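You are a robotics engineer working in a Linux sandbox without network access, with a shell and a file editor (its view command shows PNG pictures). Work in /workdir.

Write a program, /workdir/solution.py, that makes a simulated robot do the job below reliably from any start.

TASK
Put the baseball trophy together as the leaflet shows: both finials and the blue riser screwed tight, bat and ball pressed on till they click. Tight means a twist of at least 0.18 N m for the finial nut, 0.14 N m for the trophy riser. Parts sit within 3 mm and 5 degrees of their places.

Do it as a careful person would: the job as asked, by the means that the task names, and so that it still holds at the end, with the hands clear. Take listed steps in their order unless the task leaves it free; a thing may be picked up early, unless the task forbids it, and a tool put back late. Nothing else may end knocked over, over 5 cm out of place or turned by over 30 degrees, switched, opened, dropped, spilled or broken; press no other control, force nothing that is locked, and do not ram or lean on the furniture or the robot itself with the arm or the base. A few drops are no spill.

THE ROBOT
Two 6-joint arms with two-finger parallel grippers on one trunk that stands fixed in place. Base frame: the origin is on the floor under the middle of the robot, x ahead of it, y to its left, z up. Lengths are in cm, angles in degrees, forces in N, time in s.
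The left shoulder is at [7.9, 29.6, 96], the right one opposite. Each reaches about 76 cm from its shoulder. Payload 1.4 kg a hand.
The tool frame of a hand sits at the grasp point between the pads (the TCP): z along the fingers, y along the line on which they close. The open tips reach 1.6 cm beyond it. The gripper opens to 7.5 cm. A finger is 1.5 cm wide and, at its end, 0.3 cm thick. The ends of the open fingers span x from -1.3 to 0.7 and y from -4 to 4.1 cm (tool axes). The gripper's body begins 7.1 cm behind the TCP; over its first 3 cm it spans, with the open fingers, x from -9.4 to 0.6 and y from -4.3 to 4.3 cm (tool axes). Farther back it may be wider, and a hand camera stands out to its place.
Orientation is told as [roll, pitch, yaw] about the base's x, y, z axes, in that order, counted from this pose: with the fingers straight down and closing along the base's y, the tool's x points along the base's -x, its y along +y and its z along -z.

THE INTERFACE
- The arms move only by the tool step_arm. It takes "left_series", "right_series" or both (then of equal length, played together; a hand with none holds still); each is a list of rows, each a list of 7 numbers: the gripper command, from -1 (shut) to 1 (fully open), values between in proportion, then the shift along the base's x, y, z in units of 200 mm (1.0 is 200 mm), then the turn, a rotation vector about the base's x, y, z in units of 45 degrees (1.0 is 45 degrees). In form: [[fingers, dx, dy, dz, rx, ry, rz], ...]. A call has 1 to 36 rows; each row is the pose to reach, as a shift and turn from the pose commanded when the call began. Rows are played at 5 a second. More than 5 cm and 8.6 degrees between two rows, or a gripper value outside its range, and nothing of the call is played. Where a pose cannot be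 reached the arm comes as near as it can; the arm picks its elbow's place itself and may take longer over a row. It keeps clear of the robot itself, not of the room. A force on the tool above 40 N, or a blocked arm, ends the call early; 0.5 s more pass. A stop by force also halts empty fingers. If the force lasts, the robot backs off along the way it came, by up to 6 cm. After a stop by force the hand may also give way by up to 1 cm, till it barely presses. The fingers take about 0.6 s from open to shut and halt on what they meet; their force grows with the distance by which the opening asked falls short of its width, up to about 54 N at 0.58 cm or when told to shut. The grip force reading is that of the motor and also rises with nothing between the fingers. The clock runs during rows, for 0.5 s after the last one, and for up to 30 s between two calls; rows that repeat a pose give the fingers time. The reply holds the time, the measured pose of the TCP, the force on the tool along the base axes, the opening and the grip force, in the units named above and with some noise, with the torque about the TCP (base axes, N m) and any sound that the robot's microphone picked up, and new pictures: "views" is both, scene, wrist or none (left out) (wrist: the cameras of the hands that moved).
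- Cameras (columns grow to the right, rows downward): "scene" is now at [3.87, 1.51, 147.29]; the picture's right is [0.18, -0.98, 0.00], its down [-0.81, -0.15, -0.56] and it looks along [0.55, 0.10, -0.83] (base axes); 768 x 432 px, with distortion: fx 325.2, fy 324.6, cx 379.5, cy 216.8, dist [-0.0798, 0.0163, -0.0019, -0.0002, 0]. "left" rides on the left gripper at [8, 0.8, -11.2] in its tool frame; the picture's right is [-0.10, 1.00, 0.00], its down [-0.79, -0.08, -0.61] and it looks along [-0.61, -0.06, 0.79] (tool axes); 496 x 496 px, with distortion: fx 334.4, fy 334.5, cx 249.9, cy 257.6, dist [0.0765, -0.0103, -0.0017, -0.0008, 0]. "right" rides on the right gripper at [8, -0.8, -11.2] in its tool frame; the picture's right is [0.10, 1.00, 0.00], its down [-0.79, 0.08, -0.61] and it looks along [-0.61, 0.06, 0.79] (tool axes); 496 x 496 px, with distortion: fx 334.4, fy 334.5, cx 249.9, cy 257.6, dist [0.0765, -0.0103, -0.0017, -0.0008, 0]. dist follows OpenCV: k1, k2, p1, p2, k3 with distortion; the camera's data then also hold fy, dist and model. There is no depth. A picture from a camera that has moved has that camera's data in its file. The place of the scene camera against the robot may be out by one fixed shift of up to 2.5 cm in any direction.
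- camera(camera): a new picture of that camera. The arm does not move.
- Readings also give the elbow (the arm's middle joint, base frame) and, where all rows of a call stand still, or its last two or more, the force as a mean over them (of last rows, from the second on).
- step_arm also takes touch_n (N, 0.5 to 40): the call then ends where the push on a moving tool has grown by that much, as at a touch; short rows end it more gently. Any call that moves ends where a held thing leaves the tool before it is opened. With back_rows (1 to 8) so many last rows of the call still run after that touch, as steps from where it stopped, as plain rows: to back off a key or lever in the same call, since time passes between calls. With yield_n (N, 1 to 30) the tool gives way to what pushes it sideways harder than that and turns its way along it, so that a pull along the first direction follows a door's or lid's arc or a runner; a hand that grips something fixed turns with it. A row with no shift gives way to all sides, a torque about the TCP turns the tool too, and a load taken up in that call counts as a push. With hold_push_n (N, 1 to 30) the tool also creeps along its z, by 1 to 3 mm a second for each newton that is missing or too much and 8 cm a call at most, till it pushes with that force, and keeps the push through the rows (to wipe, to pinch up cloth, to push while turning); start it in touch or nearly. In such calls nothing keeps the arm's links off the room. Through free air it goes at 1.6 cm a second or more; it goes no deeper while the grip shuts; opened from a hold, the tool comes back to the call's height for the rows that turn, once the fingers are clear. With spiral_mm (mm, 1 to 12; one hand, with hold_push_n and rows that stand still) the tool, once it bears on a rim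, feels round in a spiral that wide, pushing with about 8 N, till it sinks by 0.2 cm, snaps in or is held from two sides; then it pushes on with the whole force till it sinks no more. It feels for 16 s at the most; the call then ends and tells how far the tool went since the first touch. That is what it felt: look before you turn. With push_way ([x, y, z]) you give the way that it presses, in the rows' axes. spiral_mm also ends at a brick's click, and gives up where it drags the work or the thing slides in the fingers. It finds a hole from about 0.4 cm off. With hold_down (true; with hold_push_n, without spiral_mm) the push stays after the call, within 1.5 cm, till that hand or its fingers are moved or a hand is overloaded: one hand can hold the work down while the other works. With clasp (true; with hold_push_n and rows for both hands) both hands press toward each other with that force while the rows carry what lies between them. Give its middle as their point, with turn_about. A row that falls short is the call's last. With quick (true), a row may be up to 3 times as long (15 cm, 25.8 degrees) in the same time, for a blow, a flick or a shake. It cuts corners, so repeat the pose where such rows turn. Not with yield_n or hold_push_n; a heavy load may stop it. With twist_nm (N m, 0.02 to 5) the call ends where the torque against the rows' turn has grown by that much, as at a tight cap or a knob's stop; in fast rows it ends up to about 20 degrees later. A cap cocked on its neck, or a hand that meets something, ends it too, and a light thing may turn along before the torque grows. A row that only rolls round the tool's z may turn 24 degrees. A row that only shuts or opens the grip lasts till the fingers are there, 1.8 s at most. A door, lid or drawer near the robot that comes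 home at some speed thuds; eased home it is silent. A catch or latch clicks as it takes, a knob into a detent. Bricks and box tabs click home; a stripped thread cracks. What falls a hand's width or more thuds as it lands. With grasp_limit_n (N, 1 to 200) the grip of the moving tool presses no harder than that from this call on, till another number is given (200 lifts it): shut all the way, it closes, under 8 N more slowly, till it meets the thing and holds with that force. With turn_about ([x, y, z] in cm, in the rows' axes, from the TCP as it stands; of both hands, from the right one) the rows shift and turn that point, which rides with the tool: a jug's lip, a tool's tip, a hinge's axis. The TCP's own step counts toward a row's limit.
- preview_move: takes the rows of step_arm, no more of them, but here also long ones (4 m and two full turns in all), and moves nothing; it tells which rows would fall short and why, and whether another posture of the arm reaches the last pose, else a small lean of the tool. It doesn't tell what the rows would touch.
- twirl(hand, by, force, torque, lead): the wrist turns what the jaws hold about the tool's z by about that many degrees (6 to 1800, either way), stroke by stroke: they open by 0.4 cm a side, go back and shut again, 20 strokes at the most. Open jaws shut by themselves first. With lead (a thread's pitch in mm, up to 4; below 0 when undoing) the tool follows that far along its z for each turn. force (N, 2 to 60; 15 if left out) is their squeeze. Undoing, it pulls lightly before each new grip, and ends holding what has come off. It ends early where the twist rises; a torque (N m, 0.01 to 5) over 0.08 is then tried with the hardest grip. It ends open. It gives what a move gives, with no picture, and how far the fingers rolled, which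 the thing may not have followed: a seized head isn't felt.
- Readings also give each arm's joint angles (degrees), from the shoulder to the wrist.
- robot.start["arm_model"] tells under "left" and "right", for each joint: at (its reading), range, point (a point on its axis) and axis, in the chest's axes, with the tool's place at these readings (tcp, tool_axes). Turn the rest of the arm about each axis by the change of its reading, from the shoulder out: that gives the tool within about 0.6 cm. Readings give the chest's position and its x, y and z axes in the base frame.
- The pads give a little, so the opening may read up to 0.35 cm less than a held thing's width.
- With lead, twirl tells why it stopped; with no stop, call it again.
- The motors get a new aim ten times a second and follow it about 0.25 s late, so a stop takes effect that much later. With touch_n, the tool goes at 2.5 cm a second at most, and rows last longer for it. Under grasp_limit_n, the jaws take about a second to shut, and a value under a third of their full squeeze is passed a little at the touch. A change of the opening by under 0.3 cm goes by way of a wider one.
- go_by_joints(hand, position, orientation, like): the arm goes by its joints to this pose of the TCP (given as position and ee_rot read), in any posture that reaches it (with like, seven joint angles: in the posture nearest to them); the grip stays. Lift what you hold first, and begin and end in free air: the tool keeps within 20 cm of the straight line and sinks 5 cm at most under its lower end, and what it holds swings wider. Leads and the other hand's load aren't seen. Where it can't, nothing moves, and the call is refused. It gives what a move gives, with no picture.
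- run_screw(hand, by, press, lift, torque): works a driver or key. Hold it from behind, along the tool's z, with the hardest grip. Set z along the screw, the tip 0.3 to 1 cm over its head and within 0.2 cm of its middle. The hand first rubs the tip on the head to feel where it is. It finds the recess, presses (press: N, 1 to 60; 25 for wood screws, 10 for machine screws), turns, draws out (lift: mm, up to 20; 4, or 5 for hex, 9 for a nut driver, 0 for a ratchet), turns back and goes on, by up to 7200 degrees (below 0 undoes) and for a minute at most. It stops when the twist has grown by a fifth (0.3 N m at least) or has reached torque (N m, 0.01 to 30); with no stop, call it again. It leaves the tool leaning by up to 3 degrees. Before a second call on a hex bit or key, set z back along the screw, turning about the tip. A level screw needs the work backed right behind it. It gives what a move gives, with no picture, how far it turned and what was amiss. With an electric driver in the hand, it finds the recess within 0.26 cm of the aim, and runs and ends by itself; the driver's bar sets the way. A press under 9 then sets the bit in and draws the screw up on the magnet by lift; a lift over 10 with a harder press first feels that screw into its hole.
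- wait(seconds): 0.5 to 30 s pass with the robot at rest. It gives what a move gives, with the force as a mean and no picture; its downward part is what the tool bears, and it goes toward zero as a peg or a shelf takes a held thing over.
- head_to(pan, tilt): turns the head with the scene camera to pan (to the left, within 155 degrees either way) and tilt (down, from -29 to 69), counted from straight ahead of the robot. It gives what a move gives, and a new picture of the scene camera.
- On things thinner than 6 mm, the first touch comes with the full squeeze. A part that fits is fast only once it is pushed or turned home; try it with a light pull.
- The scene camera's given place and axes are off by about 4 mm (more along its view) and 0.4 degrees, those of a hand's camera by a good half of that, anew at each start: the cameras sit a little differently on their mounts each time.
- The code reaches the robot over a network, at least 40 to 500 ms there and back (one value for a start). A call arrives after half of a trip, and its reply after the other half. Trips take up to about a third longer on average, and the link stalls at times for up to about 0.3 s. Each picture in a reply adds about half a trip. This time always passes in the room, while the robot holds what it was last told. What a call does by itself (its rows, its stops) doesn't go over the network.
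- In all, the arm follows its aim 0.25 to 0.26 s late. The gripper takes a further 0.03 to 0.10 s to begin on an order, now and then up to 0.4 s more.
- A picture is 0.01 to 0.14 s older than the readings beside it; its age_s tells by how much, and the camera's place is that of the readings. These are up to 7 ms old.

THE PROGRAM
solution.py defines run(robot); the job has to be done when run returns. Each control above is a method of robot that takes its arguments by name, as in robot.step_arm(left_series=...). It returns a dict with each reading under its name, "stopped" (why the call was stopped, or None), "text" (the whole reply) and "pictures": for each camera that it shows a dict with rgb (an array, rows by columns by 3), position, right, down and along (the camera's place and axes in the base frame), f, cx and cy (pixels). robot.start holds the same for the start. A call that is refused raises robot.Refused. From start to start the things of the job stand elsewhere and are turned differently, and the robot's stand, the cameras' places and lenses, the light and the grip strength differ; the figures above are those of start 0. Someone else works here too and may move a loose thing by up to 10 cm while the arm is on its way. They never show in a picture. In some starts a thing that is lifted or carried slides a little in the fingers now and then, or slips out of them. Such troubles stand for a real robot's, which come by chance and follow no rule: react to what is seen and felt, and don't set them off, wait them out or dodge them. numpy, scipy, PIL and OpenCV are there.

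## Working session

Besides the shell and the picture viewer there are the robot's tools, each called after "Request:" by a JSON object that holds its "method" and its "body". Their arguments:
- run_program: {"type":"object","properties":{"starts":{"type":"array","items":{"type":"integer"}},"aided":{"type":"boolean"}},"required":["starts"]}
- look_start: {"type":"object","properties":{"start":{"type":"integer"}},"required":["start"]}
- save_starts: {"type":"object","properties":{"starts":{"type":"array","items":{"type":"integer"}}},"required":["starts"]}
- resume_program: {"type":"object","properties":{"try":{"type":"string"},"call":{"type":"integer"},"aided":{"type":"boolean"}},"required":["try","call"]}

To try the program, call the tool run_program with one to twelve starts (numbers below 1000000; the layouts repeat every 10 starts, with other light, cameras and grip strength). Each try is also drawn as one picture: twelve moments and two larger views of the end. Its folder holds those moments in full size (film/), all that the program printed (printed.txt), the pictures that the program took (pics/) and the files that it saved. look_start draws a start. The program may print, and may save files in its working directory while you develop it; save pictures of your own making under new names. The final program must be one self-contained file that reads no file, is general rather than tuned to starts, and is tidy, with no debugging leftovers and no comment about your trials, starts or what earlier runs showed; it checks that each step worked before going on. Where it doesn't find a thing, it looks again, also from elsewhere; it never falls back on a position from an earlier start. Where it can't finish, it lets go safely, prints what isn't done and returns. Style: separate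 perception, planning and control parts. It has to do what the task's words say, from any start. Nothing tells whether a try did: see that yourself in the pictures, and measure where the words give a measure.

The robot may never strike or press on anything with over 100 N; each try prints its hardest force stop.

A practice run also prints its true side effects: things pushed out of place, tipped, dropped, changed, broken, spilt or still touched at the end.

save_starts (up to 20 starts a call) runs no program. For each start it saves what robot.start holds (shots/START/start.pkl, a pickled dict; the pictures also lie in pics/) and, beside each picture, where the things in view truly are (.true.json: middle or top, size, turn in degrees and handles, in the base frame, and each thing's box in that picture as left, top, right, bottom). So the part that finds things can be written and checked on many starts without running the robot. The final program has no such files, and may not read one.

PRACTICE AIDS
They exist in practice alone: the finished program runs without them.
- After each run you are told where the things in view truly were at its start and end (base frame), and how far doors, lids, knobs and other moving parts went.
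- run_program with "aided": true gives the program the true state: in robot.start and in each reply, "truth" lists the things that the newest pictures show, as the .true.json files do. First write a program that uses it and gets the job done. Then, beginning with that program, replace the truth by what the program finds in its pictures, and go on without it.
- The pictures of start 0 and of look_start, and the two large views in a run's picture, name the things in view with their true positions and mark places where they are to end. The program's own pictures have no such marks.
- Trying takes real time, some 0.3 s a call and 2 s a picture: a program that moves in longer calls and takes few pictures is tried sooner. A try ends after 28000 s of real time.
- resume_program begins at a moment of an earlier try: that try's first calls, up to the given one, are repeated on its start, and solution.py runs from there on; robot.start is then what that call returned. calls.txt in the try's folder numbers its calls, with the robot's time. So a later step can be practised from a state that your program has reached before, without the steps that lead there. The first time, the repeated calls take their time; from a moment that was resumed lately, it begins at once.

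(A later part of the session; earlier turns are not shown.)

```bash
cd /workdir && ls && wc -l src/*.py tools/*.py && cat src/a_geometry.py
```

```text
old
pics
runs
shots
solution.py
src
start0
tools
view
   383 src/a_geometry.py
   281 src/b_perception.py
   478 src/c_survey.py
   339 src/d_planning.py
   142 src/e_control.py
   484 src/f_job.py
    26 tools/bias.py
     4 tools/build.py
    28 tools/calib.py
     7 tools/calls.py
    14 tools/crop.py
    46 tools/dev.py
    83 tools/exlib.py
   102 tools/fake.py
    33 tools/kin.py
    20 tools/lead.py
    16 tools/mont.py
    29 tools/ov.py
   119 tools/phys.py
    14 tools/plot.py
    20 tools/sv.py
    22 tools/t1.py
    24 tools/t2.py
    13 tools/t3.py
    15 tools/t4.py
    15 tools/t5.py
    17 tools/t6.py
    13 tools/t7.py
    14 tools/t8.py
    31 tools/t9.py
    19 tools/ti.py
   102 tools/trace.py
  2953 total
"""Puts the baseball trophy together with two soft arms and three cameras.

Parts of this file: geometry, perception, planning, control, and the job itself.
Lengths are in cm, angles in degrees, forces in N; poses are 4 x 4 matrices.
"""
import contextlib
import itertools
from collections import namedtuple

import cv2
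import numpy as np
from scipy import ndimage
from scipy.linalg import block_diag
from scipy.spatial import ConvexHull, cKDTree
from scipy.spatial.transform import Rotation

# ======================================================================================
# Geometry: poses, the arms' kinematics, the shapes of the parts and of the hands
# ======================================================================================

UP = np.array([0.0, 0.0, 1.0])
FINGERS_DOWN = np.diag([-1.0, 1.0, -1.0])
SIDES = {"left": 1, "right": -1}


def unit(v):
    v = np.asarray(v, float)
    return v / np.maximum(np.linalg.norm(v, axis=-1, keepdims=True), 1e-9)


def turn(vector):
    """The rotation matrix of a rotation vector in degrees."""
    return Rotation.from_rotvec(np.asarray(vector, float), degrees=True).as_matrix()


def turn_of(matrix):
    return Rotation.from_matrix(matrix[:3, :3]).as_rotvec(degrees=True)


def turn_between(a, b):
    """The shortest rotation that takes direction a to direction b."""
    axis = np.cross(unit(a), unit(b))
    return turn(unit(axis) * angle_between(a, b))


def angle_between(a, b):
    return float(np.degrees(np.arccos(np.clip(unit(a) @ unit(b), -1, 1))))


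def pose(position=(0, 0, 0), rotation=None):
    result = np.eye(4)
    result[:3, 3] = position
    if rotation is not None:
        result[:3, :3] = rotation
    return result


def inverse(p):
    return pose(-p[:3, :3].T @ p[:3, 3], p[:3, :3].T)


def apply(p, points):
    return np.asarray(points, float) @ p[:3, :3].T + p[:3, 3]


def shifted(p, shift):
    return pose(p[:3, 3] + shift, p[:3, :3])


def nudged(p, step):
    """The pose shifted by step[:3] and turned about its own origin by step[3:]."""
    return pose(p[:3, 3] + step[:3], turn(step[3:]) @ p[:3, :3])


def difference(a, b):
    """The step that nudges pose b into pose a."""
    return np.r_[a[:3, 3] - b[:3, 3], turn_of(a[:3, :3] @ b[:3, :3].T)]


def flat_pose(position, yaw):
    return pose(position, turn(UP * yaw))


def heading(v):
    return float(np.degrees(np.arctan2(v[1], v[0])))


def direction(yaw):
    return np.array([np.cos(np.radians(yaw)), np.sin(np.radians(yaw)), 0.0])


def wrapped(angle, period=360.0):
    return (angle + period / 2) % period - period / 2


def hand_rotation(yaw, lean):
    """Fingers down, leaning forward by lean, with the camera looking toward yaw."""
    return turn(UP * yaw) @ turn([0, -lean, 0]) @ FINGERS_DOWN


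class Kinematics:
    """One arm: yaw, shoulder, elbow, wrist pitch, wrist yaw, roll."""

    UPPER, FORE, FORE_RISE, WRIST, HAND, HAND_OFFSET, SHOULDER = 26.4, 24.5, 6.0, 7.4, 16.63, 4.4, 2.0
    LOW = np.array([-148.0, -88, 2, -88, 2, -118])
    HIGH = np.array([173.0, 118, 175, 88, 178, 118])
    STRETCHED = 14.0

    def __init__(self, side):
        self.sign = SIDES[side]
        self.root = np.array([6.0, 30.0 * self.sign, 96.0])

    def links(self, q):
        """Elbow, wrist pitch point, wrist yaw point and the tool's pose."""
        yaw, shoulder, elbow, pitch, side, roll = np.radians(q)
        out = np.array([np.cos(yaw), -self.sign * np.sin(yaw), 0])
        across = np.array([-out[1], out[0], 0])

        def along(angle):
            return out * np.sin(angle) + UP * np.cos(angle)

        fore, hand = shoulder + elbow, shoulder + elbow + pitch
        at_elbow = self.root + self.SHOULDER * out + self.UPPER * along(shoulder)
        at_pitch = at_elbow + self.FORE * along(fore) + self.FORE_RISE * along(fore - np.pi / 2)
        at_yaw = at_pitch + self.WRIST * along(hand)
        z = along(hand) * np.sin(side) - across * self.sign * np.cos(side)
        x0 = along(hand + np.pi / 2)
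        x = x0 * np.cos(roll) - self.sign * np.cross(z, x0) * np.sin(roll)
        tool = pose(at_yaw + self.HAND * z + self.HAND_OFFSET * x, np.array([x, np.cross(z, x), z]).T)
        return at_elbow, at_pitch, at_yaw, tool

    def forward(self, q):
        return self.links(q)[3]

    def joints(self, tool):
        """Joint angles for a pose of the tool, or None where it is too far."""
        x, z = tool[:3, 0], tool[:3, 2]
        at_yaw = tool[:3, 3] - self.HAND * z - self.HAND_OFFSET * x - self.root
        yaw = np.arctan2(at_yaw[1], at_yaw[0])
        out = np.array([np.cos(yaw), np.sin(yaw), 0])
        across = np.array([-out[1], out[0], 0])
        hand = np.arctan2(z @ out, z[2]) % (2 * np.pi)
        reach = at_yaw @ out - self.SHOULDER - self.WRIST * np.sin(hand)
        rise = at_yaw[2] - self.WRIST * np.cos(hand)
        fore = np.hypot(self.FORE, self.FORE_RISE)
        cosine = (reach ** 2 + rise ** 2 - self.UPPER ** 2 - fore ** 2) / (2 * self.UPPER * fore)
        if abs(cosine) > 1:
            return None
        bend = np.arccos(cosine)
        shoulder = np.arctan2(reach, rise) - np.arctan2(fore * np.sin(bend), self.UPPER + fore * cosine)
        elbow = bend + np.arctan2(self.FORE_RISE, self.FORE)
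        x0 = out * np.cos(hand) - UP * np.sin(hand)
        roll = np.arctan2(x0 @ np.cross(x, z), x0 @ x)
        side = np.pi / 2 + self.sign * np.arcsin(np.clip(z @ across, -1, 1))
        return np.degrees([-self.sign * yaw, shoulder, elbow, hand - shoulder - elbow, side, -self.sign * roll])

    def margin(self, tool, offsets=0.0):
        """Degrees left to the nearest end of a joint; below zero the pose can't be reached."""
        q = self.joints(tool)
        if q is None:
            return -90.0
        q = q - offsets
        return float(min((q - self.LOW).min(), (self.HIGH - q).min(), (q[2] - self.STRETCHED) / 2.5))

    def jacobian(self, q):
        """cm and degrees of the tool for a degree of each joint."""
        here = self.forward(q)
        return np.array([difference(self.forward(q + step), here) for step in np.eye(6) * 0.01]).T * 100

    def bearing(self, point):
        return heading(np.asarray(point) - self.root)

    def distance(self, points):
        return np.linalg.norm((np.asarray(points) - self.root)[..., :2], axis=-1)


KINEMATICS = {side: Kinematics(side) for side in SIDES}


def edge_set(points, tangents, outward, material, outline, weight):
    """Samples on edges. outline tells that what lies outward is background."""
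    n = len(points)
    return dict(point=points, tangent=np.broadcast_to(tangents, (n, 3)), outward=np.broadcast_to(outward, (n, 3)),
                material=np.full(n, material), outline=np.broadcast_to(outline, n), weight=np.full(n, float(weight)))


def joined(sets):
    return {key: np.concatenate([s[key] for s in sets]) for key in sets[0]}


def chosen(samples, keep):
    return {key: value[keep] for key, value in samples.items()}


GOLD, RED, BLUE, WHITE, DARK, STEEL, HOLE = range(7)


class Lathe:
    """A turned solid. Its profile lists (radius, height, material of the band above)."""

    def __init__(self, profile, at=(0, 0), faceted=False, trust=1.0):
        self.r, self.z = (np.array([p[i] for p in profile], float) for i in (0, 1))
        self.material = [p[2] for p in profile]
        self.at = np.array([at[0], at[1], 0.0])
        self.faceted, self.trust = faceted, trust
        self.normals = unit(np.c_[np.diff(self.z), -np.diff(self.r)])

    def edges(self, eye, spacing):
        eye = eye - self.at
        rho, azimuth = max(np.hypot(eye[0], eye[1]), 1e-6), np.arctan2(eye[1], eye[0])
        sets = []
        for i, (nr, nz) in enumerate(self.normals):
            if abs(nr) < 0.2:
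                continue
            cosine = (nr * self.r[i] + nz * (self.z[i] - eye[2])) / (nr * rho)
            if abs(cosine) >= 1:
                continue
            dr, dz = self.r[i + 1] - self.r[i], self.z[i + 1] - self.z[i]
            count = max(1, int(np.hypot(dr, dz) / spacing))
            share = (np.arange(count)[:, None] + 0.5) / count
            for angle in azimuth + np.arccos(cosine) * np.array([1, -1]):
                out = np.array([np.cos(angle), np.sin(angle), 0])
                points = self.at + (self.r[i] + dr * share) * out + (self.z[i] + dz * share) * UP
                sets.append(edge_set(points, dr * out + dz * UP, nr * out + nz * UP, self.material[i], True,
                                     self.trust * (0.3 if self.faceted and i == 1 else 1)))
        for i in range(1, len(self.normals)):
            (r0, z0), (r1, z1) = below, above = self.normals[i - 1], self.normals[i]
            count = max(8, int(2 * np.pi * self.r[i] / spacing))
            angles = azimuth + (np.arange(count) + 0.5) * 2 * np.pi / count
            out = np.c_[np.cos(angles), np.sin(angles), np.zeros(count)]
            radial, rise = out @ eye - self.r[i], eye[2] - self.z[i]
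            faces_below, faces_above = r0 * radial + z0 * rise > 0, r1 * radial + z1 * rise > 0
            convex = r0 * z1 - z0 * r1 > 0
            outline = (faces_below != faces_above) & convex
            crease = faces_below & faces_above & (self.material[i - 1] != self.material[i])
            keep = outline | crease
            if keep.any():
                out, mean = out[keep], below + above
                material = self.material[i] if faces_above[keep].mean() > 0.5 else self.material[i - 1]
                sets.append(edge_set(self.at + self.r[i] * out + self.z[i] * UP, np.cross(UP, out),
                                     mean[0] * out + mean[1] * UP, material, outline[keep],
                                     self.trust * (0.3 if self.faceted and i <= 2 else 1)))
        return sets

    def hides(self, eye, points):
        ray, eye = points - eye, eye - self.at
        flat = np.maximum((ray[:, :2] ** 2).sum(1), 1e-9)
        nearest = -(ray[:, :2] @ eye[:2]) / flat
        gap = self.r.max() ** 2 - ((eye[:2] + nearest[:, None] * ray[:, :2]) ** 2).sum(1)
        half = np.sqrt(np.maximum(gap, 0) / flat)
        rise = np.where(abs(ray[:, 2]) < 1e-9, 1e-9, ray[:, 2])
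        ends = np.sort([(self.z[0] - eye[2]) / rise, (self.z[-1] - eye[2]) / rise], axis=0)
        first = np.maximum(np.maximum(nearest - half, ends[0]), 0)
        last = np.minimum(np.minimum(nearest + half, ends[1]), 1)
        share = first[:, None] + (last - first)[:, None] * (np.arange(14) + 0.5) / 14
        inside = eye + share[..., None] * ray[:, None]
        radius = np.interp(inside[..., 2], self.z + np.arange(len(self.z)) * 1e-6, self.r)
        deep = np.hypot(inside[..., 0], inside[..., 1]) < radius - 0.03
        return (gap > 0) & (last - first > 0.004) & deep.any(1)

    def pieces(self):
        """Convex pieces as point sets, with their materials."""
        angles = np.arange(16) * np.pi / 8
        ring = np.c_[np.cos(angles), np.sin(angles), np.zeros(16)]
        return [(np.vstack([self.at + self.r[k] * ring + self.z[k] * UP for k in (i, i + 1)]), self.material[i])
                for i in range(len(self.normals)) if self.z[i + 1] > self.z[i]]

    def clearance(self, points):
        """The distance to the solid, with whatever lies under an overhang counted as part of it."""
        local = points - self.at
        beside = np.maximum(np.hypot(local[:, :1], local[:, 1:2]) - self.r, 0)
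        beyond = np.maximum(np.maximum(local[:, 2:] - self.z, self.z[0] - local[:, 2:]), 0)
        return np.hypot(beside, beyond).min(1)


class Block:
    """A box that begins foot above its frame's origin, with round holes in its top."""

    def __init__(self, size, material, foot=0.0, holes=(), rounding=0.0):
        self.half = np.array(size, float) / 2
        self.middle = UP * (foot + self.half[2])
        self.material, self.holes, self.rounding = material, holes, rounding

    def edges(self, eye, spacing):
        sets, axes, local, core = [], np.eye(3), eye - self.middle, self.half - self.rounding
        for along, a, b in ((0, 1, 2), (1, 0, 2), (2, 0, 1)):
            count = max(2, int(2 * self.half[along] / spacing))
            run = ((np.arange(count)[:, None] + 0.5) / count * 2 - 1) * (core[along] - 0.1) * axes[along]
            for sa, sb in itertools.product((1, -1), repeat=2):
                facing = int(sa * local[a] > self.half[a]) + int(sb * local[b] > self.half[b])
                if facing:
                    corner = sa * core[a] * axes[a] + sb * core[b] * axes[b]
                    out = unit(sa * axes[a] + sb * axes[b])
                    if facing == 1:
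                        side = unit(np.cross(axes[along], local - corner))
                        out = side * np.sign(side @ out)
                    sets.append(edge_set(self.middle + corner + run + self.rounding * out, axes[along], out,
                                         self.material, facing == 1, 0.35 if facing == 2 or (b, sb) == (2, -1) else 1))
        angles = np.arange(12) * np.pi / 6
        out = np.c_[np.cos(angles), np.sin(angles), np.zeros(12)]
        for x, radius in self.holes if local[2] > self.half[2] else ():
            sets.append(edge_set(self.middle + [x, 0, self.half[2]] + radius * out, np.cross(UP, out), out, HOLE, False, 1.0))
        return sets

    def hides(self, eye, points):
        ray = points - eye
        ray = np.where(abs(ray) < 1e-9, 1e-9, ray)
        core = self.half - 0.03 - 0.3 * self.rounding
        ends = np.sort([(self.middle + s * core - eye) / ray for s in (1, -1)], axis=0)
        return np.maximum(ends[0].max(1), 0) < np.minimum(ends[1].min(1), 1)

    def pieces(self):
        return [(self.middle + self.half * np.array(list(itertools.product((1, -1), repeat=3))), self.material)]

    def clearance(self, points):
        return np.linalg.norm(np.maximum(abs(points - self.middle) - self.half, 0), axis=1)


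def turned(material, *profile, **options):
    """A Lathe of one material, shut at both ends."""
    points = [(0, profile[0][1]), *profile, (0, profile[-1][1])]
    return Lathe([(r, z, material) for r, z in points], **options)


def peg(foot, height):
    return turned(STEEL, (0.28, foot), (0.28, foot + height - 0.1), (0.18, foot + height), trust=0.5)


BASE_HEIGHT, ROD_X, ROD_TOP, PEG_HEIGHT = 3.2, 5.8, 13.9, 0.8
COLUMN_HEIGHT, SLAB_HEIGHT, STUD_HEIGHT, RISER_HEIGHT = 8.0, 1.4, 1.2, 3.56
BALL_RADIUS, BALL_MIDDLE = 2.4, 3.4

SHAPES = {
    "base": [Block((18, 8.5, BASE_HEIGHT - 0.2), DARK, foot=0.2, rounding=0.15), peg(BASE_HEIGHT, PEG_HEIGHT),
             *[turned(STEEL, (0.26, BASE_HEIGHT), (0.26, ROD_TOP - 1.5), (0.29, ROD_TOP - 1.45), (0.29, ROD_TOP - 0.15),
                      (0.17, ROD_TOP), at=(x, 0)) for x in (ROD_X, -ROD_X)]],
    "bat": [turned(GOLD, (1.4, 0), (1.4, 1.03), (0.6, 1.2), (0.6, 1.49), (0.32, 1.64), (0.34, 3.2), (0.66, 5.25),
                   (0.71, 6.85), (0.4, 7.2))],
    "column": [Lathe([(0, 0, GOLD), (1.7, 0, GOLD), (1.7, 0.55, GOLD), (1.58, 0.55, RED), (1.58, 7.45, GOLD),
                      (1.7, 7.45, GOLD), (1.7, COLUMN_HEIGHT, GOLD), (0.365, COLUMN_HEIGHT, HOLE),
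                      (0, COLUMN_HEIGHT, HOLE)])],
    "slab": [Block((16, 5.2, SLAB_HEIGHT), WHITE, holes=((ROD_X, 0.4), (-ROD_X, 0.4)), rounding=0.02),
             peg(SLAB_HEIGHT, STUD_HEIGHT)],
    "finial": [turned(GOLD, (1.29, 0), (1.29, 1.5), (0.53, 1.78), (0.865, 2.365), (0.62, 2.9), (0.1, 3.46),
                      faceted=True)],
    "riser": [turned(BLUE, (1.78, 0), (1.78, 1.49), (1.04, 2.06), (1.04, 2.84), (1.5, 3.48), (1.5, RISER_HEIGHT),
                     faceted=True),
              peg(RISER_HEIGHT, PEG_HEIGHT)],
    "ball": [turned(GOLD, (1.39, 0), (1.39, 1.4), *[(BALL_RADIUS * np.cos(a), BALL_MIDDLE + BALL_RADIUS * np.sin(a))
                                                    for a in np.radians(np.arange(-54, 90, 9))])],
}

FINGER = np.array([[0.5, 0, 1.6], [-1.1, 0, 1.7], [-2.5, 0, 0], [-5.8, 0, -4.3], [-5.8, 0, -7.1], [0.7, 0, -7.1],
                   [0.5, 0.3, 1.6], [-1.1, 0.3, 1.7], [0.7, 0.95, -1.0], [0.7, 2.5, -5.4], [0.7, 2.5, -7.1],
                   [-5.8, 2.5, -5.4], [-5.8, 2.5, -7.1]])
PALM = np.array(list(itertools.product((0.7, -9.4), (-4.4, 4.4), (-6.3, -10.5))))
CAMERA = np.array([[x, y, z] for x, z in ((9.7, -9.8), (6.3, -12.5), (11.1, -11.7), (7.7, -14.3)) for y in (-3, 3)])
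CAMERA_STALK = np.array(list(itertools.product((0.7, 7.0), (-1.0, 1.0), (-9.5, -13.0))))
WRIST = np.array(list(itertools.product((-0.3, -8.5), (-4.0, 4.0), (-10.5, -26.0))))


def finger_corners(opening):
    return [(FINGER + [0, opening / 2, 0]) * [1, s, 1] for s in (1, -1)]


def skin(corners, spacing):
    """Points that cover the surface of a convex piece."""
    points = []
    for triangle in corners[ConvexHull(corners).simplices]:
        n = 1 + int(np.linalg.norm(triangle - np.roll(triangle, 1, 0), axis=1).max() / spacing)
        points.append(np.array([(i, j, n - i - j) for i in range(n + 1) for j in range(n + 1 - i)]) / n @ triangle)
    points = np.vstack([corners, *points])
    thinned = np.unique(np.round(points / spacing), axis=0, return_index=True)[1]
    return points[np.union1d(thinned, np.arange(len(corners)))]


FINGER_SKIN = skin(FINGER, 1.1)
WRIST_SKIN = np.vstack([skin(PALM, 1.8), skin(CAMERA, 1.8), skin(CAMERA_STALK, 1.8), skin(WRIST, 3.0)])


def hand_points(opening):
    finger = FINGER_SKIN + [0, opening / 2, 0]
    return np.vstack([finger, finger * [1, -1, 1], WRIST_SKIN])
```

```bash
cd /workdir && cat src/e_control.py src/f_job.py | head -c 29000
```

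```text
# ======================================================================================
# Control: soft joints with friction, moved to true poses
# ======================================================================================

FULL_OPENING = 7.5
MOST_ROWS = 36


class Link:
    """The robot, with its newest readings."""

    def __init__(self, robot):
        self.robot, self.reply, self.heard = robot, robot.start, ""

    def call(self, control, **arguments):
        try:
            self.reply = {**self.reply, **getattr(self.robot, control)(**arguments)}
        except self.robot.Refused as refusal:
            raise Trouble(f"{control} was refused: {refusal}") from refusal
        self.heard += " ".join(line for line in self.reply["text"].splitlines() if "heard" in line)
        return self.reply


class Arm:
    """Moves one hand. A joint only moves once its command leads it by its play, so that lead is sent along."""

    STIFFNESS = np.radians([80, 80, 80, 10, 10, 10]) * 100

    def __init__(self, link, side, calibration):
        self.link, self.side, self.calibration = link, side, calibration
        self.kinematics = KINEMATICS[side]
        self.lead = np.zeros(6)
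        self.way = np.zeros(6)
        self.opening = FULL_OPENING

    @staticmethod
    def play(q):
        """The shoulder's play grows with the load that it bears."""
        return np.array([0.36, 0.72 + 1.15 * abs(np.sin(np.radians(q[1]))), 0.9, 0.88, 0.72, 0.75])

    def reading(self, name):
        return self.link.reply[f"{self.side}_{name}"]

    def read_tool(self):
        rotation = Rotation.from_euler("xyz", self.reading("ee_rot"), degrees=True).as_matrix()
        return pose(self.reading("position"), rotation @ FINGERS_DOWN)

    def read_joints(self):
        q = self.kinematics.joints(self.read_tool())
        return np.delete(self.reading("joint angles"), 2) if q is None else q

    def joints(self):
        return self.read_joints() + self.calibration.offsets(self.side)

    def tool(self):
        return self.kinematics.forward(self.joints())

    def width(self):
        return self.reading("grip_width")

    def _play(self, commands, still, views, options):
        """Sends joint commands as rows, in as many calls as they need. Tells whether all were played."""
        poses = [self.kinematics.forward(commands[0])]
        for a, b in zip(commands, commands[1:]):
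            step = difference(self.kinematics.forward(b), poses[-1])
            size = max(np.linalg.norm(step[:3]) / 4.5, np.linalg.norm(step[3:]) / 8.2)
            count = 1 + int(size / (3 if options.get("quick") else 1))
            poses += [self.kinematics.forward(a + (b - a) * k / count) for k in range(1, count + 1)]
        poses += poses[-1:] * still
        grip = self.opening / FULL_OPENING * 2 - 1
        for first in range(0, len(poses) - 1, MOST_ROWS):
            steps = [difference(p, poses[first]) for p in poses[first + 1:first + 1 + MOST_ROWS]]
            rows = [[grip, *map(float, step[:3] / 20), *map(float, step[3:] / 45)] for step in steps]
            reply = self.link.call("step_arm", **{f"{self.side}_series": rows}, **options,
                                   views=views if first + 1 + MOST_ROWS >= len(poses) else "none")
            if reply["stopped"] or "out of reach" in reply["text"]:
                return False
        return True

    def follow(self, path, push=None, touching=False, still=1, views="none", **options):
        """Plays true joint angles, one set a row. push lists the force to exert at each. Tells if all were played."""
        began, offsets = self.read_joints(), self.calibration.offsets(self.side)
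        commands, before, way = [began + self.lead], began, self.way
        for k, q in enumerate(path):
            goal = q - offsets
            moves = abs(goal - before) > 0.03
            way, before = np.where(moves, np.sign(goal - before), way), np.where(moves, goal, before)
            commands.append(before + way * self.play(q))
            if push is not None:
                commands[-1] = commands[-1] + np.degrees(self.kinematics.jacobian(q)[:3].T @ push[k]) / self.STIFFNESS
        played = self._play(commands, still + (len(path) == 0), views, options)
        self.way = way
        ended = self.read_joints()
        kept = touching | (abs(ended - began) < 0.15) & (np.ptp(commands, axis=0) < 2 * self.play(ended) + 0.5)
        self.lead = np.where(kept & played, commands[-1] - ended, way * self.play(ended))
        return played

    def line(self, goal, pace=1.0, start=None):
        """Joint angles along the straight line to a pose, pace cm apart."""
        start = self.tool() if start is None else start
        step = difference(goal, start)
        count = 1 + int(max(np.linalg.norm(step[:3]) / pace, np.linalg.norm(step[3:]) / (2.5 * pace)))
        path = [self.kinematics.joints(nudged(start, step * k / count)) for k in range(1, count + 1)]
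        if any(q is None for q in path):
            raise Trouble(f"the {self.side} hand cannot reach there")
        return path

    def approach(self, goal, rise=1.5, **options):
        """Comes down to a pose from above with every joint in steady motion, which makes the end repeatable."""
        above = shifted(goal, UP * rise)
        lead_in = self.line(above, 1.5)
        down = np.array([lead_in[-1], *self.line(goal, 0.5, above)])
        travel = down[-1] - down[0]
        way = np.where(abs(travel) > 0.3, np.sign(travel), [1, 1, 1, 1, 1, 1])
        down -= np.linspace(1, 0, len(down))[:, None] * way * np.maximum([0.8, 1.4, 1.4, 1.3, 1.1, 1.1] - abs(travel), 0)
        return self.follow([*lead_in[:-1], down[0], *down], still=2, **options)

    def settle(self, goal, within, rounds=3):
        """Approaches a pose till the hand is within that many cm of it, or nearly twice as many up or down."""
        for _ in range(rounds):
            self.approach(goal)
            if np.linalg.norm(difference(goal, self.tool())[:3] * [1, 1, 0.55]) < within:
                return

    def feel_in(self, force, spiral):
        """Lowers what the hand holds and feels round in a spiral of so many mm till it sinks."""
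        rows = [[self.opening / FULL_OPENING * 2 - 1] + [0.0] * 6] * 3
        self.link.call("step_arm", **{f"{self.side}_series": rows}, hold_push_n=force, spiral_mm=spiral, push_way=[0, 0, -1])
        self.lead, self.way = np.zeros(6), np.zeros(6)

    def set_fingers(self, opening, **options):
        self.opening = float(np.clip(opening, 0, FULL_OPENING))
        self.follow([], touching=True, **options)

    def look(self):
        self.follow([], touching=True, still=0, views="wrist")
        picture = self.link.reply["pictures"][self.side]
        view = View(picture, self.read_tool(), self.width())
        self.calibration.place(view, self.side, self.read_joints())
        return view


class Hand:
    """The skills of one hand. Each raises Trouble where it doesn't work out."""

    STROKE = 222.0
    STROKE_FORCE = {"finial": 13, "riser": 10}

    def __init__(self, arm, world, planner):
        self.arm, self.side, self.world, self.planner = arm, arm.side, world, planner
        self.hold, self.grip, self.view = None, None, None
        self.calibrated = False

    # ---- moving and looking

    def points(self):
        points = hand_points(max(self.arm.opening, self.arm.width()))
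        return points if self.hold is None else np.vstack([points, Body(self.hold.part.kind, self.grip).corners()[::3]])

    def check_hold(self):
        if self.hold is not None and self.arm.width() < min(0.25, self.hold.grip.width / 2):
            kind, self.hold = self.hold.part.kind, None
            raise Trouble(f"the {kind} slipped out of the fingers")

    def travel(self, goal):
        for _ in range(3):
            played = self.arm.follow(self.planner.route(self.side, self.arm.tool(), goal, self.points()))
            if not played:
                self.arm.follow([], touching=True, still=2)
            self.check_hold()
            if played or np.linalg.norm(difference(goal, self.arm.tool())[:3]) < 2:
                return
        raise Trouble(f"the {self.side} arm was held up on its way")

    def rise(self, height):
        goal = self.planner.over(self.side, self.arm.tool(), height)
        self.arm.follow(self.arm.line(goal, 1.2))
        self.check_hold()

    def park(self):
        sign = SIDES[self.side]
        goal = pose([22, 52 * sign, 99], hand_rotation(50 * sign, 10))
        if np.linalg.norm(difference(goal, self.arm.tool())[:3]) > 5:
            self.travel(goal)

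    def sight(self):
        """Looks at the trophy and at what the hand holds. Returns the tool's pose in the base's frame."""
        self.view = self.arm.look()
        self.check_hold()
        if self.hold is None:
            return self.world.sight(self.view, reach=40 if self.calibrated else 80)
        self.grip = self.world.measure_grip(self.view, self.hold.part, self.grip)
        return self.world.sight(self.view, self.hold.part, self.grip)

    def calibrate(self, turns=(0, 35, -35)):
        """Learns how the hand truly stands, by looking at the trophy from several sides."""
        looks = 0
        for turned in turns:
            tool = self.planner.viewpoint(self.side, self.world.trophy()[0].position + UP * 6, turned)
            if tool is not None:
                self.arm.opening = FULL_OPENING
                self.travel(tool)
                self.sight()
                looks += 1
        self.calibrated = self.calibrated or looks > 0

    def look_round(self, target, wanted):
        tool = self.planner.viewpoint(self.side, target, 0, (40, 34))
        if tool is not None:
            self.arm.opening = FULL_OPENING
            self.travel(tool)
            self.world.take_in(self.arm.look(), wanted)

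    # ---- taking and leaving

    def _aim(self, hold):
        """The pose of the grasp, by a new look at the part."""
        if hold.part is self.world.base:
            return self.arm.tool() @ inverse(self.sight()) @ hold.relative
        self.world.locate(self.arm.look(), hold.part)
        return hold.part.pose @ hold.relative

    def take(self, hold):
        arm, part, grip = self.arm, hold.part, hold.grip
        arm.opening = grip.spread
        self.travel(hover_pose(part.pose @ hold.relative, hold.rise))
        goal = self._aim(hold)
        if np.linalg.norm(difference(hover_pose(goal, hold.rise), arm.tool())[:2]) > 0.8:
            arm.follow(arm.line(hover_pose(goal, hold.rise)))
        arm.approach(shifted(goal, UP * 1.3))
        goal = self._aim(hold)
        arm.settle(goal, 0.17 if grip.width < 1 else 0.3)
        arm.set_fingers(0, grasp_limit_n=grip.force, still=3)
        if abs(arm.width() - grip.width) > max(0.3, 0.12 * grip.width):
            width = arm.width()
            arm.set_fingers(grip.spread)
            self.rise(hold.rise)
            raise Trouble(f"the fingers shut to {width} cm instead of holding the {part.kind}")
        self.grip = inverse(arm.tool()) @ goal @ inverse(hold.relative)
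        self.grip[1, 3] *= not part.upright() or grip is SLAB_END_GRIP

    def pick(self, hold):
        self.take(hold)
        self.hold = hold
        self.world.loose.remove(hold.part)
        self.rise(2.5)

    def let_go(self, opening, rise):
        self.hold = None
        self.arm.set_fingers(opening)
        self.rise(rise)

    def _review_grip(self):
        with contextlib.suppress(Trouble):
            self.grip = self.world.measure_grip(self.arm.look(), self.hold.part, self.grip)
        self.check_hold()

    def put_down(self, spots):
        hold, part = self.hold, self.hold.part
        self._review_grip()
        where = self.planner.landing(hold, self.grip, spots)[1]
        if where is None and part.kind in LYING:
            where = self.planner.landing(hold, self.grip, spots, upright=False)[1]
        if where is None:
            raise Trouble(f"there is no place for the {part.kind}")
        self.travel(shifted(where, UP * 3) @ inverse(self.grip))
        self._review_grip()
        goal = shifted(where, -UP * 0.4) @ inverse(self.grip)
        self.arm.approach(goal, 2.0)
        if self.arm.tool()[2, 3] > goal[2, 3] + 0.45:
            self.arm.follow(self.arm.line(shifted(self.arm.tool(), -UP * 0.6), 0.3), touching=True)
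        part.pose = where
        self.let_go(hold.grip.width + 1.8, hold.rise)
        self.world.loose.append(part)

    def slide(self, plan):
        """Drags the base by its peg, or the slab by its end."""
        arm, body = self.arm, plan.hold.part
        self.take(plan.hold)
        began = arm.tool()
        path = arm.line(shifted(began, plan.shift + UP * 0.2), 0.8)
        drag = unit(plan.shift) * (4.5 if body is self.world.base else 1.0)
        arm.follow(path, push=[drag * min(1, (k + 1) / 3) for k in range(len(path))], touching=True)
        arm.follow([arm.joints()], touching=True)
        body.pose = shifted(body.pose, difference(arm.tool(), began)[:3] * [1, 1, 0])
        if body is self.world.base:
            self.world.calibration.loosen_base(1.5, 6, body.pose)
        self.let_go(plan.hold.grip.spread, plan.hold.rise + 1)

    # ---- mounting

    def _miss(self, seen, seat):
        """How far the held part is from its seat: sideways, upward, and in degrees."""
        now = seen @ self.grip
        off = now[:3, 3] - seat[:3, 3]
        turned = np.linalg.norm(difference(now, seat)[3:]) if self.hold.part.kind == "slab" else angle_between(now[:3, 2], UP)
        return np.linalg.norm(off[:2]), off[2], turned

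    def _goal(self, seen, seat, height):
        """The pose of the tool, as the arm reckons, that puts the held part so high over its seat."""
        return self.arm.tool() @ inverse(seen) @ shifted(seat, UP * height) @ inverse(self.grip)

    def _line_up(self, seat, pin):
        """Brings the held part right over its peg or rod. Returns the last sight of the tool."""
        for look in range(7):
            seen = self.sight()
            aside, height, turned = self._miss(seen, seat)
            if aside < 0.09 + 0.025 * look and pin - 0.2 < height < pin + 1.1 and turned < 1.3 + 0.3 * look:
                break
            self.arm.approach(self._goal(seen, seat, pin + (0.6 if height < pin + 1.9 and aside < 0.6 else 1.3)))
        else:
            seen = self.sight()
        return seen

    def _press_on(self, seen, seat, feel):
        """Presses the held part on its peg, harder and harder till it snaps."""
        arm = self.arm
        arm.link.heard = ""
        goal = self._goal(seen, seat, 0.2)
        if feel:
            arm.feel_in(5, 4)
            goal = shifted(arm.tool(), -UP * 0.4)
        path = arm.line(goal, 0.25)
        arm.follow(path, touching=True)
        snapped = False
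        for low, high in ((0, 10), (10, 17), (17, 22), (22, 27), (27, 31)):
            arm.follow(path[-1:] * 3, push=[-UP * force for force in np.linspace(low, high, 4)[1:]], touching=True, still=2)
            snapped = any(sound in arm.link.heard for sound in ("snap", "click"))
            if snapped or arm.link.reply["stopped"]:
                break
        arm.follow(path[-1:] * 3, push=[-UP * high * share for share in (0.6, 0.3, 0.05)], touching=True)
        return snapped or self._miss(self.sight(), seat)[1] < 0.25

    def _slip_on(self, seat, step):
        """Lets the held part find its rod or stud, and lowers it as far as it goes."""
        self.arm.feel_in(6, 6)
        seen = self.sight()
        aside, height, turned = self._miss(seen, seat)
        if step.twist:
            return height < step.pin - 0.25 and aside < 0.3 and turned < 6
        if 0.2 < height < step.pin - 0.8:
            self.arm.follow(self.arm.line(self._goal(seen, seat, -0.4), 0.5), touching=True)
            aside, height, turned = self._miss(self.sight(), seat)
        return height < 0.6 and aside < 0.5

    def mount(self, step):
        """Puts the held part on its peg, rod or stud and lets it go."""
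        hold = self.hold
        self.grip = self.world.measure_grip(self.arm.look(), hold.part, self.grip)
        seat = self.planner.seat_pose(hold, self.grip, step)[1]
        if seat is None:
            raise Trouble(f"the {step.kind} can't be brought to its seat as it is held")
        self.world.calibration.loosen_base(0.2, 0.7)
        self.travel(self.world.calibration.base() @ shifted(seat, UP * (step.pin + 2.6)) @ inverse(self.grip))
        for attempt in range(3):
            seen = self._line_up(seat, step.pin)
            try:
                home = self._press_on(seen, seat, attempt > 0) if step.kind in ("bat", "ball") else self._slip_on(seat, step)
            except Trouble:
                home = False
            if home:
                self.world.mounted.append((hold.part, seat))
                self.let_go(hold.grip.width + 1.6, hold.rise)
                return
            self.check_hold()
            height = (inverse(self.world.calibration.base()) @ self.arm.tool() @ self.grip)[2, 3] - seat[2, 3]
            self.rise(max(step.pin + 2 - height, 1.5))
        raise Trouble(f"the {step.kind} did not go on")

    def gap_under(self, part):
        self.sight()
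        return self.world.gap_under(self.view, part)

    # ---- screwing

    def _upright(self, foot, yaw):
        """The upright hand round a nut whose seat is at foot."""
        return pinch_pose(foot, foot[2] + 0.5, self.arm.kinematics.bearing(foot) + yaw, 0)

    def _circle(self, foot, start, angles, sink=0.0):
        poses = [flat_pose(foot - UP * sink * (k + 1) / len(angles), angle) @ pose(-foot) @ start for k, angle in enumerate(angles)]
        path = [self.arm.kinematics.joints(p) for p in poses]
        if any(q is None for q in path):
            raise Trouble("the nut is out of reach")
        return path

    def _turn_open_hand(self, foot, yaw, last=()):
        goal = self._upright(foot, yaw)
        now = wrapped(heading(self.arm.tool()[:, 1]) - 90 - self.arm.kinematics.bearing(foot))
        first = last[0] if last else 0
        angles = first + (now - yaw - first) * np.linspace(1, 0, 3 + int(abs(now - yaw) / 20))[1:] ** 1.3
        self.arm.follow(self._circle(foot, goal, [*angles, *last]), quick=True)

    def _find_seat(self, step):
        return apply(self.arm.tool() @ inverse(self.sight()), step.seat)

    def _grip_nut(self, step, force):
        self.arm.set_fingers(0, grasp_limit_n=force, still=0)
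        if abs(self.arm.width() - GRIPS[step.kind].width) > 0.45:
            self.arm.set_fingers(0, grasp_limit_n=force, still=2)
        if abs(self.arm.width() - GRIPS[step.kind].width) > 0.45:
            self.let_go(GRIPS[step.kind].width + 1.8, 4.5)
            raise Trouble(f"the fingers missed the {step.kind}")

    def _twist(self):
        return self.arm.reading("moment")[2]

    def _tighten(self, step, foot):
        """Turns the nut slowly in a hard grip. Tells whether it bore the twist that makes it tight, with some to spare."""
        arm, idle = self.arm, []
        self._turn_open_hand(foot, 24, last=(12, 12, 10, 8, 6))
        for angle in (4, 2, 0):
            arm.follow(self._circle(foot, self._upright(foot, 24), [angle]), touching=True)
            idle.append(self._twist())
        self._grip_nut(step, 45)
        start, angle, twists = arm.tool(), 0.0, [0.0, 0.0]
        for _ in range(26):
            angle -= 5 if max(twists[-2:]) < 0.1 and len(twists) > 3 else 2
            arm.follow(self._circle(foot, start, [angle]), touching=True)
            twists.append(self._twist() - np.mean(idle))
            if np.median(twists[-3:]) > step.twist + 0.11 or angle < -75:
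                break
        return np.median(twists[-3:]) > step.twist + 0.04

    def screw(self, step):
        """Runs a nut down stroke by stroke in a light grip, which slips before it can strain the thread, and tightens it."""
        arm, opening = self.arm, GRIPS[step.kind].width + (2.2 if step.kind == "finial" else 1.7)
        arm.opening = opening
        foot = apply(self.world.calibration.base(), step.seat)
        self.travel(shifted(self._upright(foot, 70), UP * 4.6))
        foot = self._find_seat(step)
        arm.approach(shifted(self._upright(foot, 70), UP * 1.5))
        foot = self._find_seat(step)
        arm.approach(self._upright(foot, 70))
        for stroke in range(24):
            self._turn_open_hand(foot, self.STROKE / 2)
            self._grip_nut(step, self.STROKE_FORCE[step.kind])
            path = self._circle(foot, arm.tool(), np.linspace(0, -self.STROKE, 16)[1:], 0.06)
            push = [-UP * 2.5] * len(path) if stroke == 0 else None
            arm.follow(path, push=push, twist_nm=0.15, quick=True)
            snug = bool(arm.link.reply["stopped"]) or stroke >= 14 and stroke % 3 == 2
            arm.set_fingers(opening, still=0)
            if snug:
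                tight = self._tighten(step, foot)
                arm.set_fingers(opening)
                if tight:
                    self.rise(4.6)
                    return
            if stroke % 4 == 3:
                foot = self._find_seat(step)
        self.rise(4.6)
        raise Trouble(f"the {step.kind} does not come tight")


# ======================================================================================
# The job
# ======================================================================================

class Job:
    """Takes stock of the table before each action, and does the next thing that the leaflet needs."""

    TABLE_GUESS = 75.0
    MOST_ACTIONS, MOST_TROUBLES_IN_A_ROW, MOST_SECONDS = 70, 7, 3000

    def __init__(self, robot):
        self.link = Link(robot)
        self.calibration = Calibration(self.TABLE_GUESS)
        self.world = World(self.calibration)
        self.planner = Planner(self.world)
        self.hands = {side: Hand(Arm(self.link, side, self.calibration), self.world, self.planner) for side in SIDES}
        self.worker, self.station = None, None
        self.done = 0

    def wanted(self):
        return [step.kind for step in LEAFLET[len(self.world.mounted):]]

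    def hand(self, side):
        """A hand that is ready for work, with the other out of its way."""
        for other in self.hands.values():
            if other.side != side:
                other.park()
        if not self.hands[side].calibrated:
            self.hands[side].calibrate()
        return self.hands[side]

    def look_from_head(self, pan=0, tilt=55):
        view = View(self.link.call("head_to", pan=pan, tilt=tilt)["pictures"]["scene"])
        self.calibration.place(view, "scene")
        self.world.take_in(view, self.wanted())

    def take_stock(self):
        for hand in self.hands.values():
            hand.park()
        for pan in (0, 25, -25):
            try:
                return self.look_from_head(pan)
            except Trouble as trouble:
                print(trouble)
        raise Trouble("the table could not be made out")

    def loose(self, kind):
        """The loose parts of a kind; if the head sees none, it and the hands look again from elsewhere."""
        def found():
            return [part for part in self.world.loose if part.kind == kind]

        for pan, tilt in ((20, 62), (-20, 62), (0, 55)):
            if not found():
                self.look_from_head(pan, tilt)
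        base = self.world.trophy()[0].position
        for side, shift in itertools.product((self.worker, *(set(SIDES) - {self.worker})), ([8, 0], [4, 14], [4, -14])):
            if not found():
                self.hand(side).look_round(base + [*shift, 0], self.wanted())
        if not found():
            self.world.phantoms.clear()
            raise Trouble(f"no {kind} can be found")
        return found()

    def relay(self, part, keep_off=None):
        plan = self.planner.relay(part, self.worker, keep_off)
        if plan is not None:
            hand = self.hand(plan[0].side)
            hand.pick(plan[0])
            hand.put_down(plan[1])
        return plan is not None

    def slide(self, body, shifts):
        """Drags a block, or first clears a part out of its way."""
        plan = self.planner.slide(body, shifts, self.worker)
        if plan is None:
            return False
        if plan.blockers:
            return any(self.relay(part, plan.swept) for part in plan.blockers)
        self.hand(plan.hold.side).slide(plan)
        return True

    def bring_base(self):
        if self.station is None:
            self.worker, self.station = self.planner.station()
        if not self.planner.can_screw(self.worker):
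            base = self.world.trophy()[0]
            if not self.slide(base, [(self.station - base.position) * [1, 1, 0]]):
                self.station = None
                raise Trouble("the base can't be brought within reach")
            return True
        return False

    def bring_nearer(self, parts):
        """Moves one of the parts to where the working hand can take it, or else clears a neighbour away."""
        kinematics = KINEMATICS[self.worker]
        parts = sorted(parts, key=lambda part: kinematics.distance(part.position))
        if any(self.relay(part) for part in parts):
            return
        part = parts[0]
        if part.kind == "slab":
            inward = [KINEMATICS[side].bearing(part.position) + 180 for side in SIDES]
            shifts = [length * direction(yaw + off) for length in (14, 9) for off in (0, 25, -25) for yaw in inward]
            if self.slide(part, shifts):
                return
        neighbours = [other for other in self.world.loose if other is not part and part.clearance(other.corners()).min() < 7]
        if not any(self.relay(other, part.corners()) for other in neighbours):
            raise Trouble(f"the {part.kind} can't be taken hold of")

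    def act(self):
        """Does one thing toward the next step of the leaflet."""
        step, world = LEAFLET[self.done], self.world
        if len(world.mounted) == self.done:
            self.take_stock()
            if not any(hand.calibrated for hand in self.hands.values()):
                self.hand(min(SIDES, key=lambda side: KINEMATICS[side].distance(world.trophy()[0].position)))
                return
            if self.done == 0 and (self.bring_base() or any(map(self.relay, self.planner.hemmed_in()))):
                return
            parts = self.loose(step.kind)
            hold = self.planner.direct_hold(self.worker, parts, step)
            if hold is None:
                return self.bring_nearer(parts)
            hand = self.hand(self.worker)
            hand.pick(hold)
            hand.mount(step)
        hand = self.hand(self.worker)
        if step.twist:
            hand.screw(step)
        gap = hand.gap_under(world.mounted[-1][0])
        if gap is None:
            world.mounted.pop()
            raise Trouble(f"the {step.kind} is not on its seat")
        print(f"the {step.kind} is on, {gap:.2f} cm from home by the camera")
        self.done += 1

    def make_safe(self):
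        """Sets down whatever a hand holds and lifts the hands clear."""
        for hand in self.hands.values():
            try:
                hand.check_hold()
                if hand.hold is not None:
                    hand.put_down(self.planner.spots(hand.hold.part, self.worker))
                elif hand.arm.opening < 1:
                    hand.let_go(hand.arm.width() + 1.8, 4.5)
            except Trouble as trouble:
                print(trouble)

    def run(self):
        troubles = 0
        for _ in range(self.MOST_ACTIONS):
            if self.done == len(LEAFLET) or troubles == self.MOST_TROUBLES_IN_A_ROW or self.link.reply["clock"] > self.MOST_SECONDS:
                break
            try:
                self.act()
                troubles = 0
            except Trouble as trouble:
                print(trouble)
                troubles += 1
                self.make_safe()
        for hand in self.hands.values():
            try:
                hand.park()
            except Trouble as trouble:
                print(trouble)
        left = [step.kind for step in LEAFLET[self.done:]]
        print(f"not done: {', '.join(left)}" if left else "the trophy is put together")


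def run(robot):
    Job(robot).run()
```

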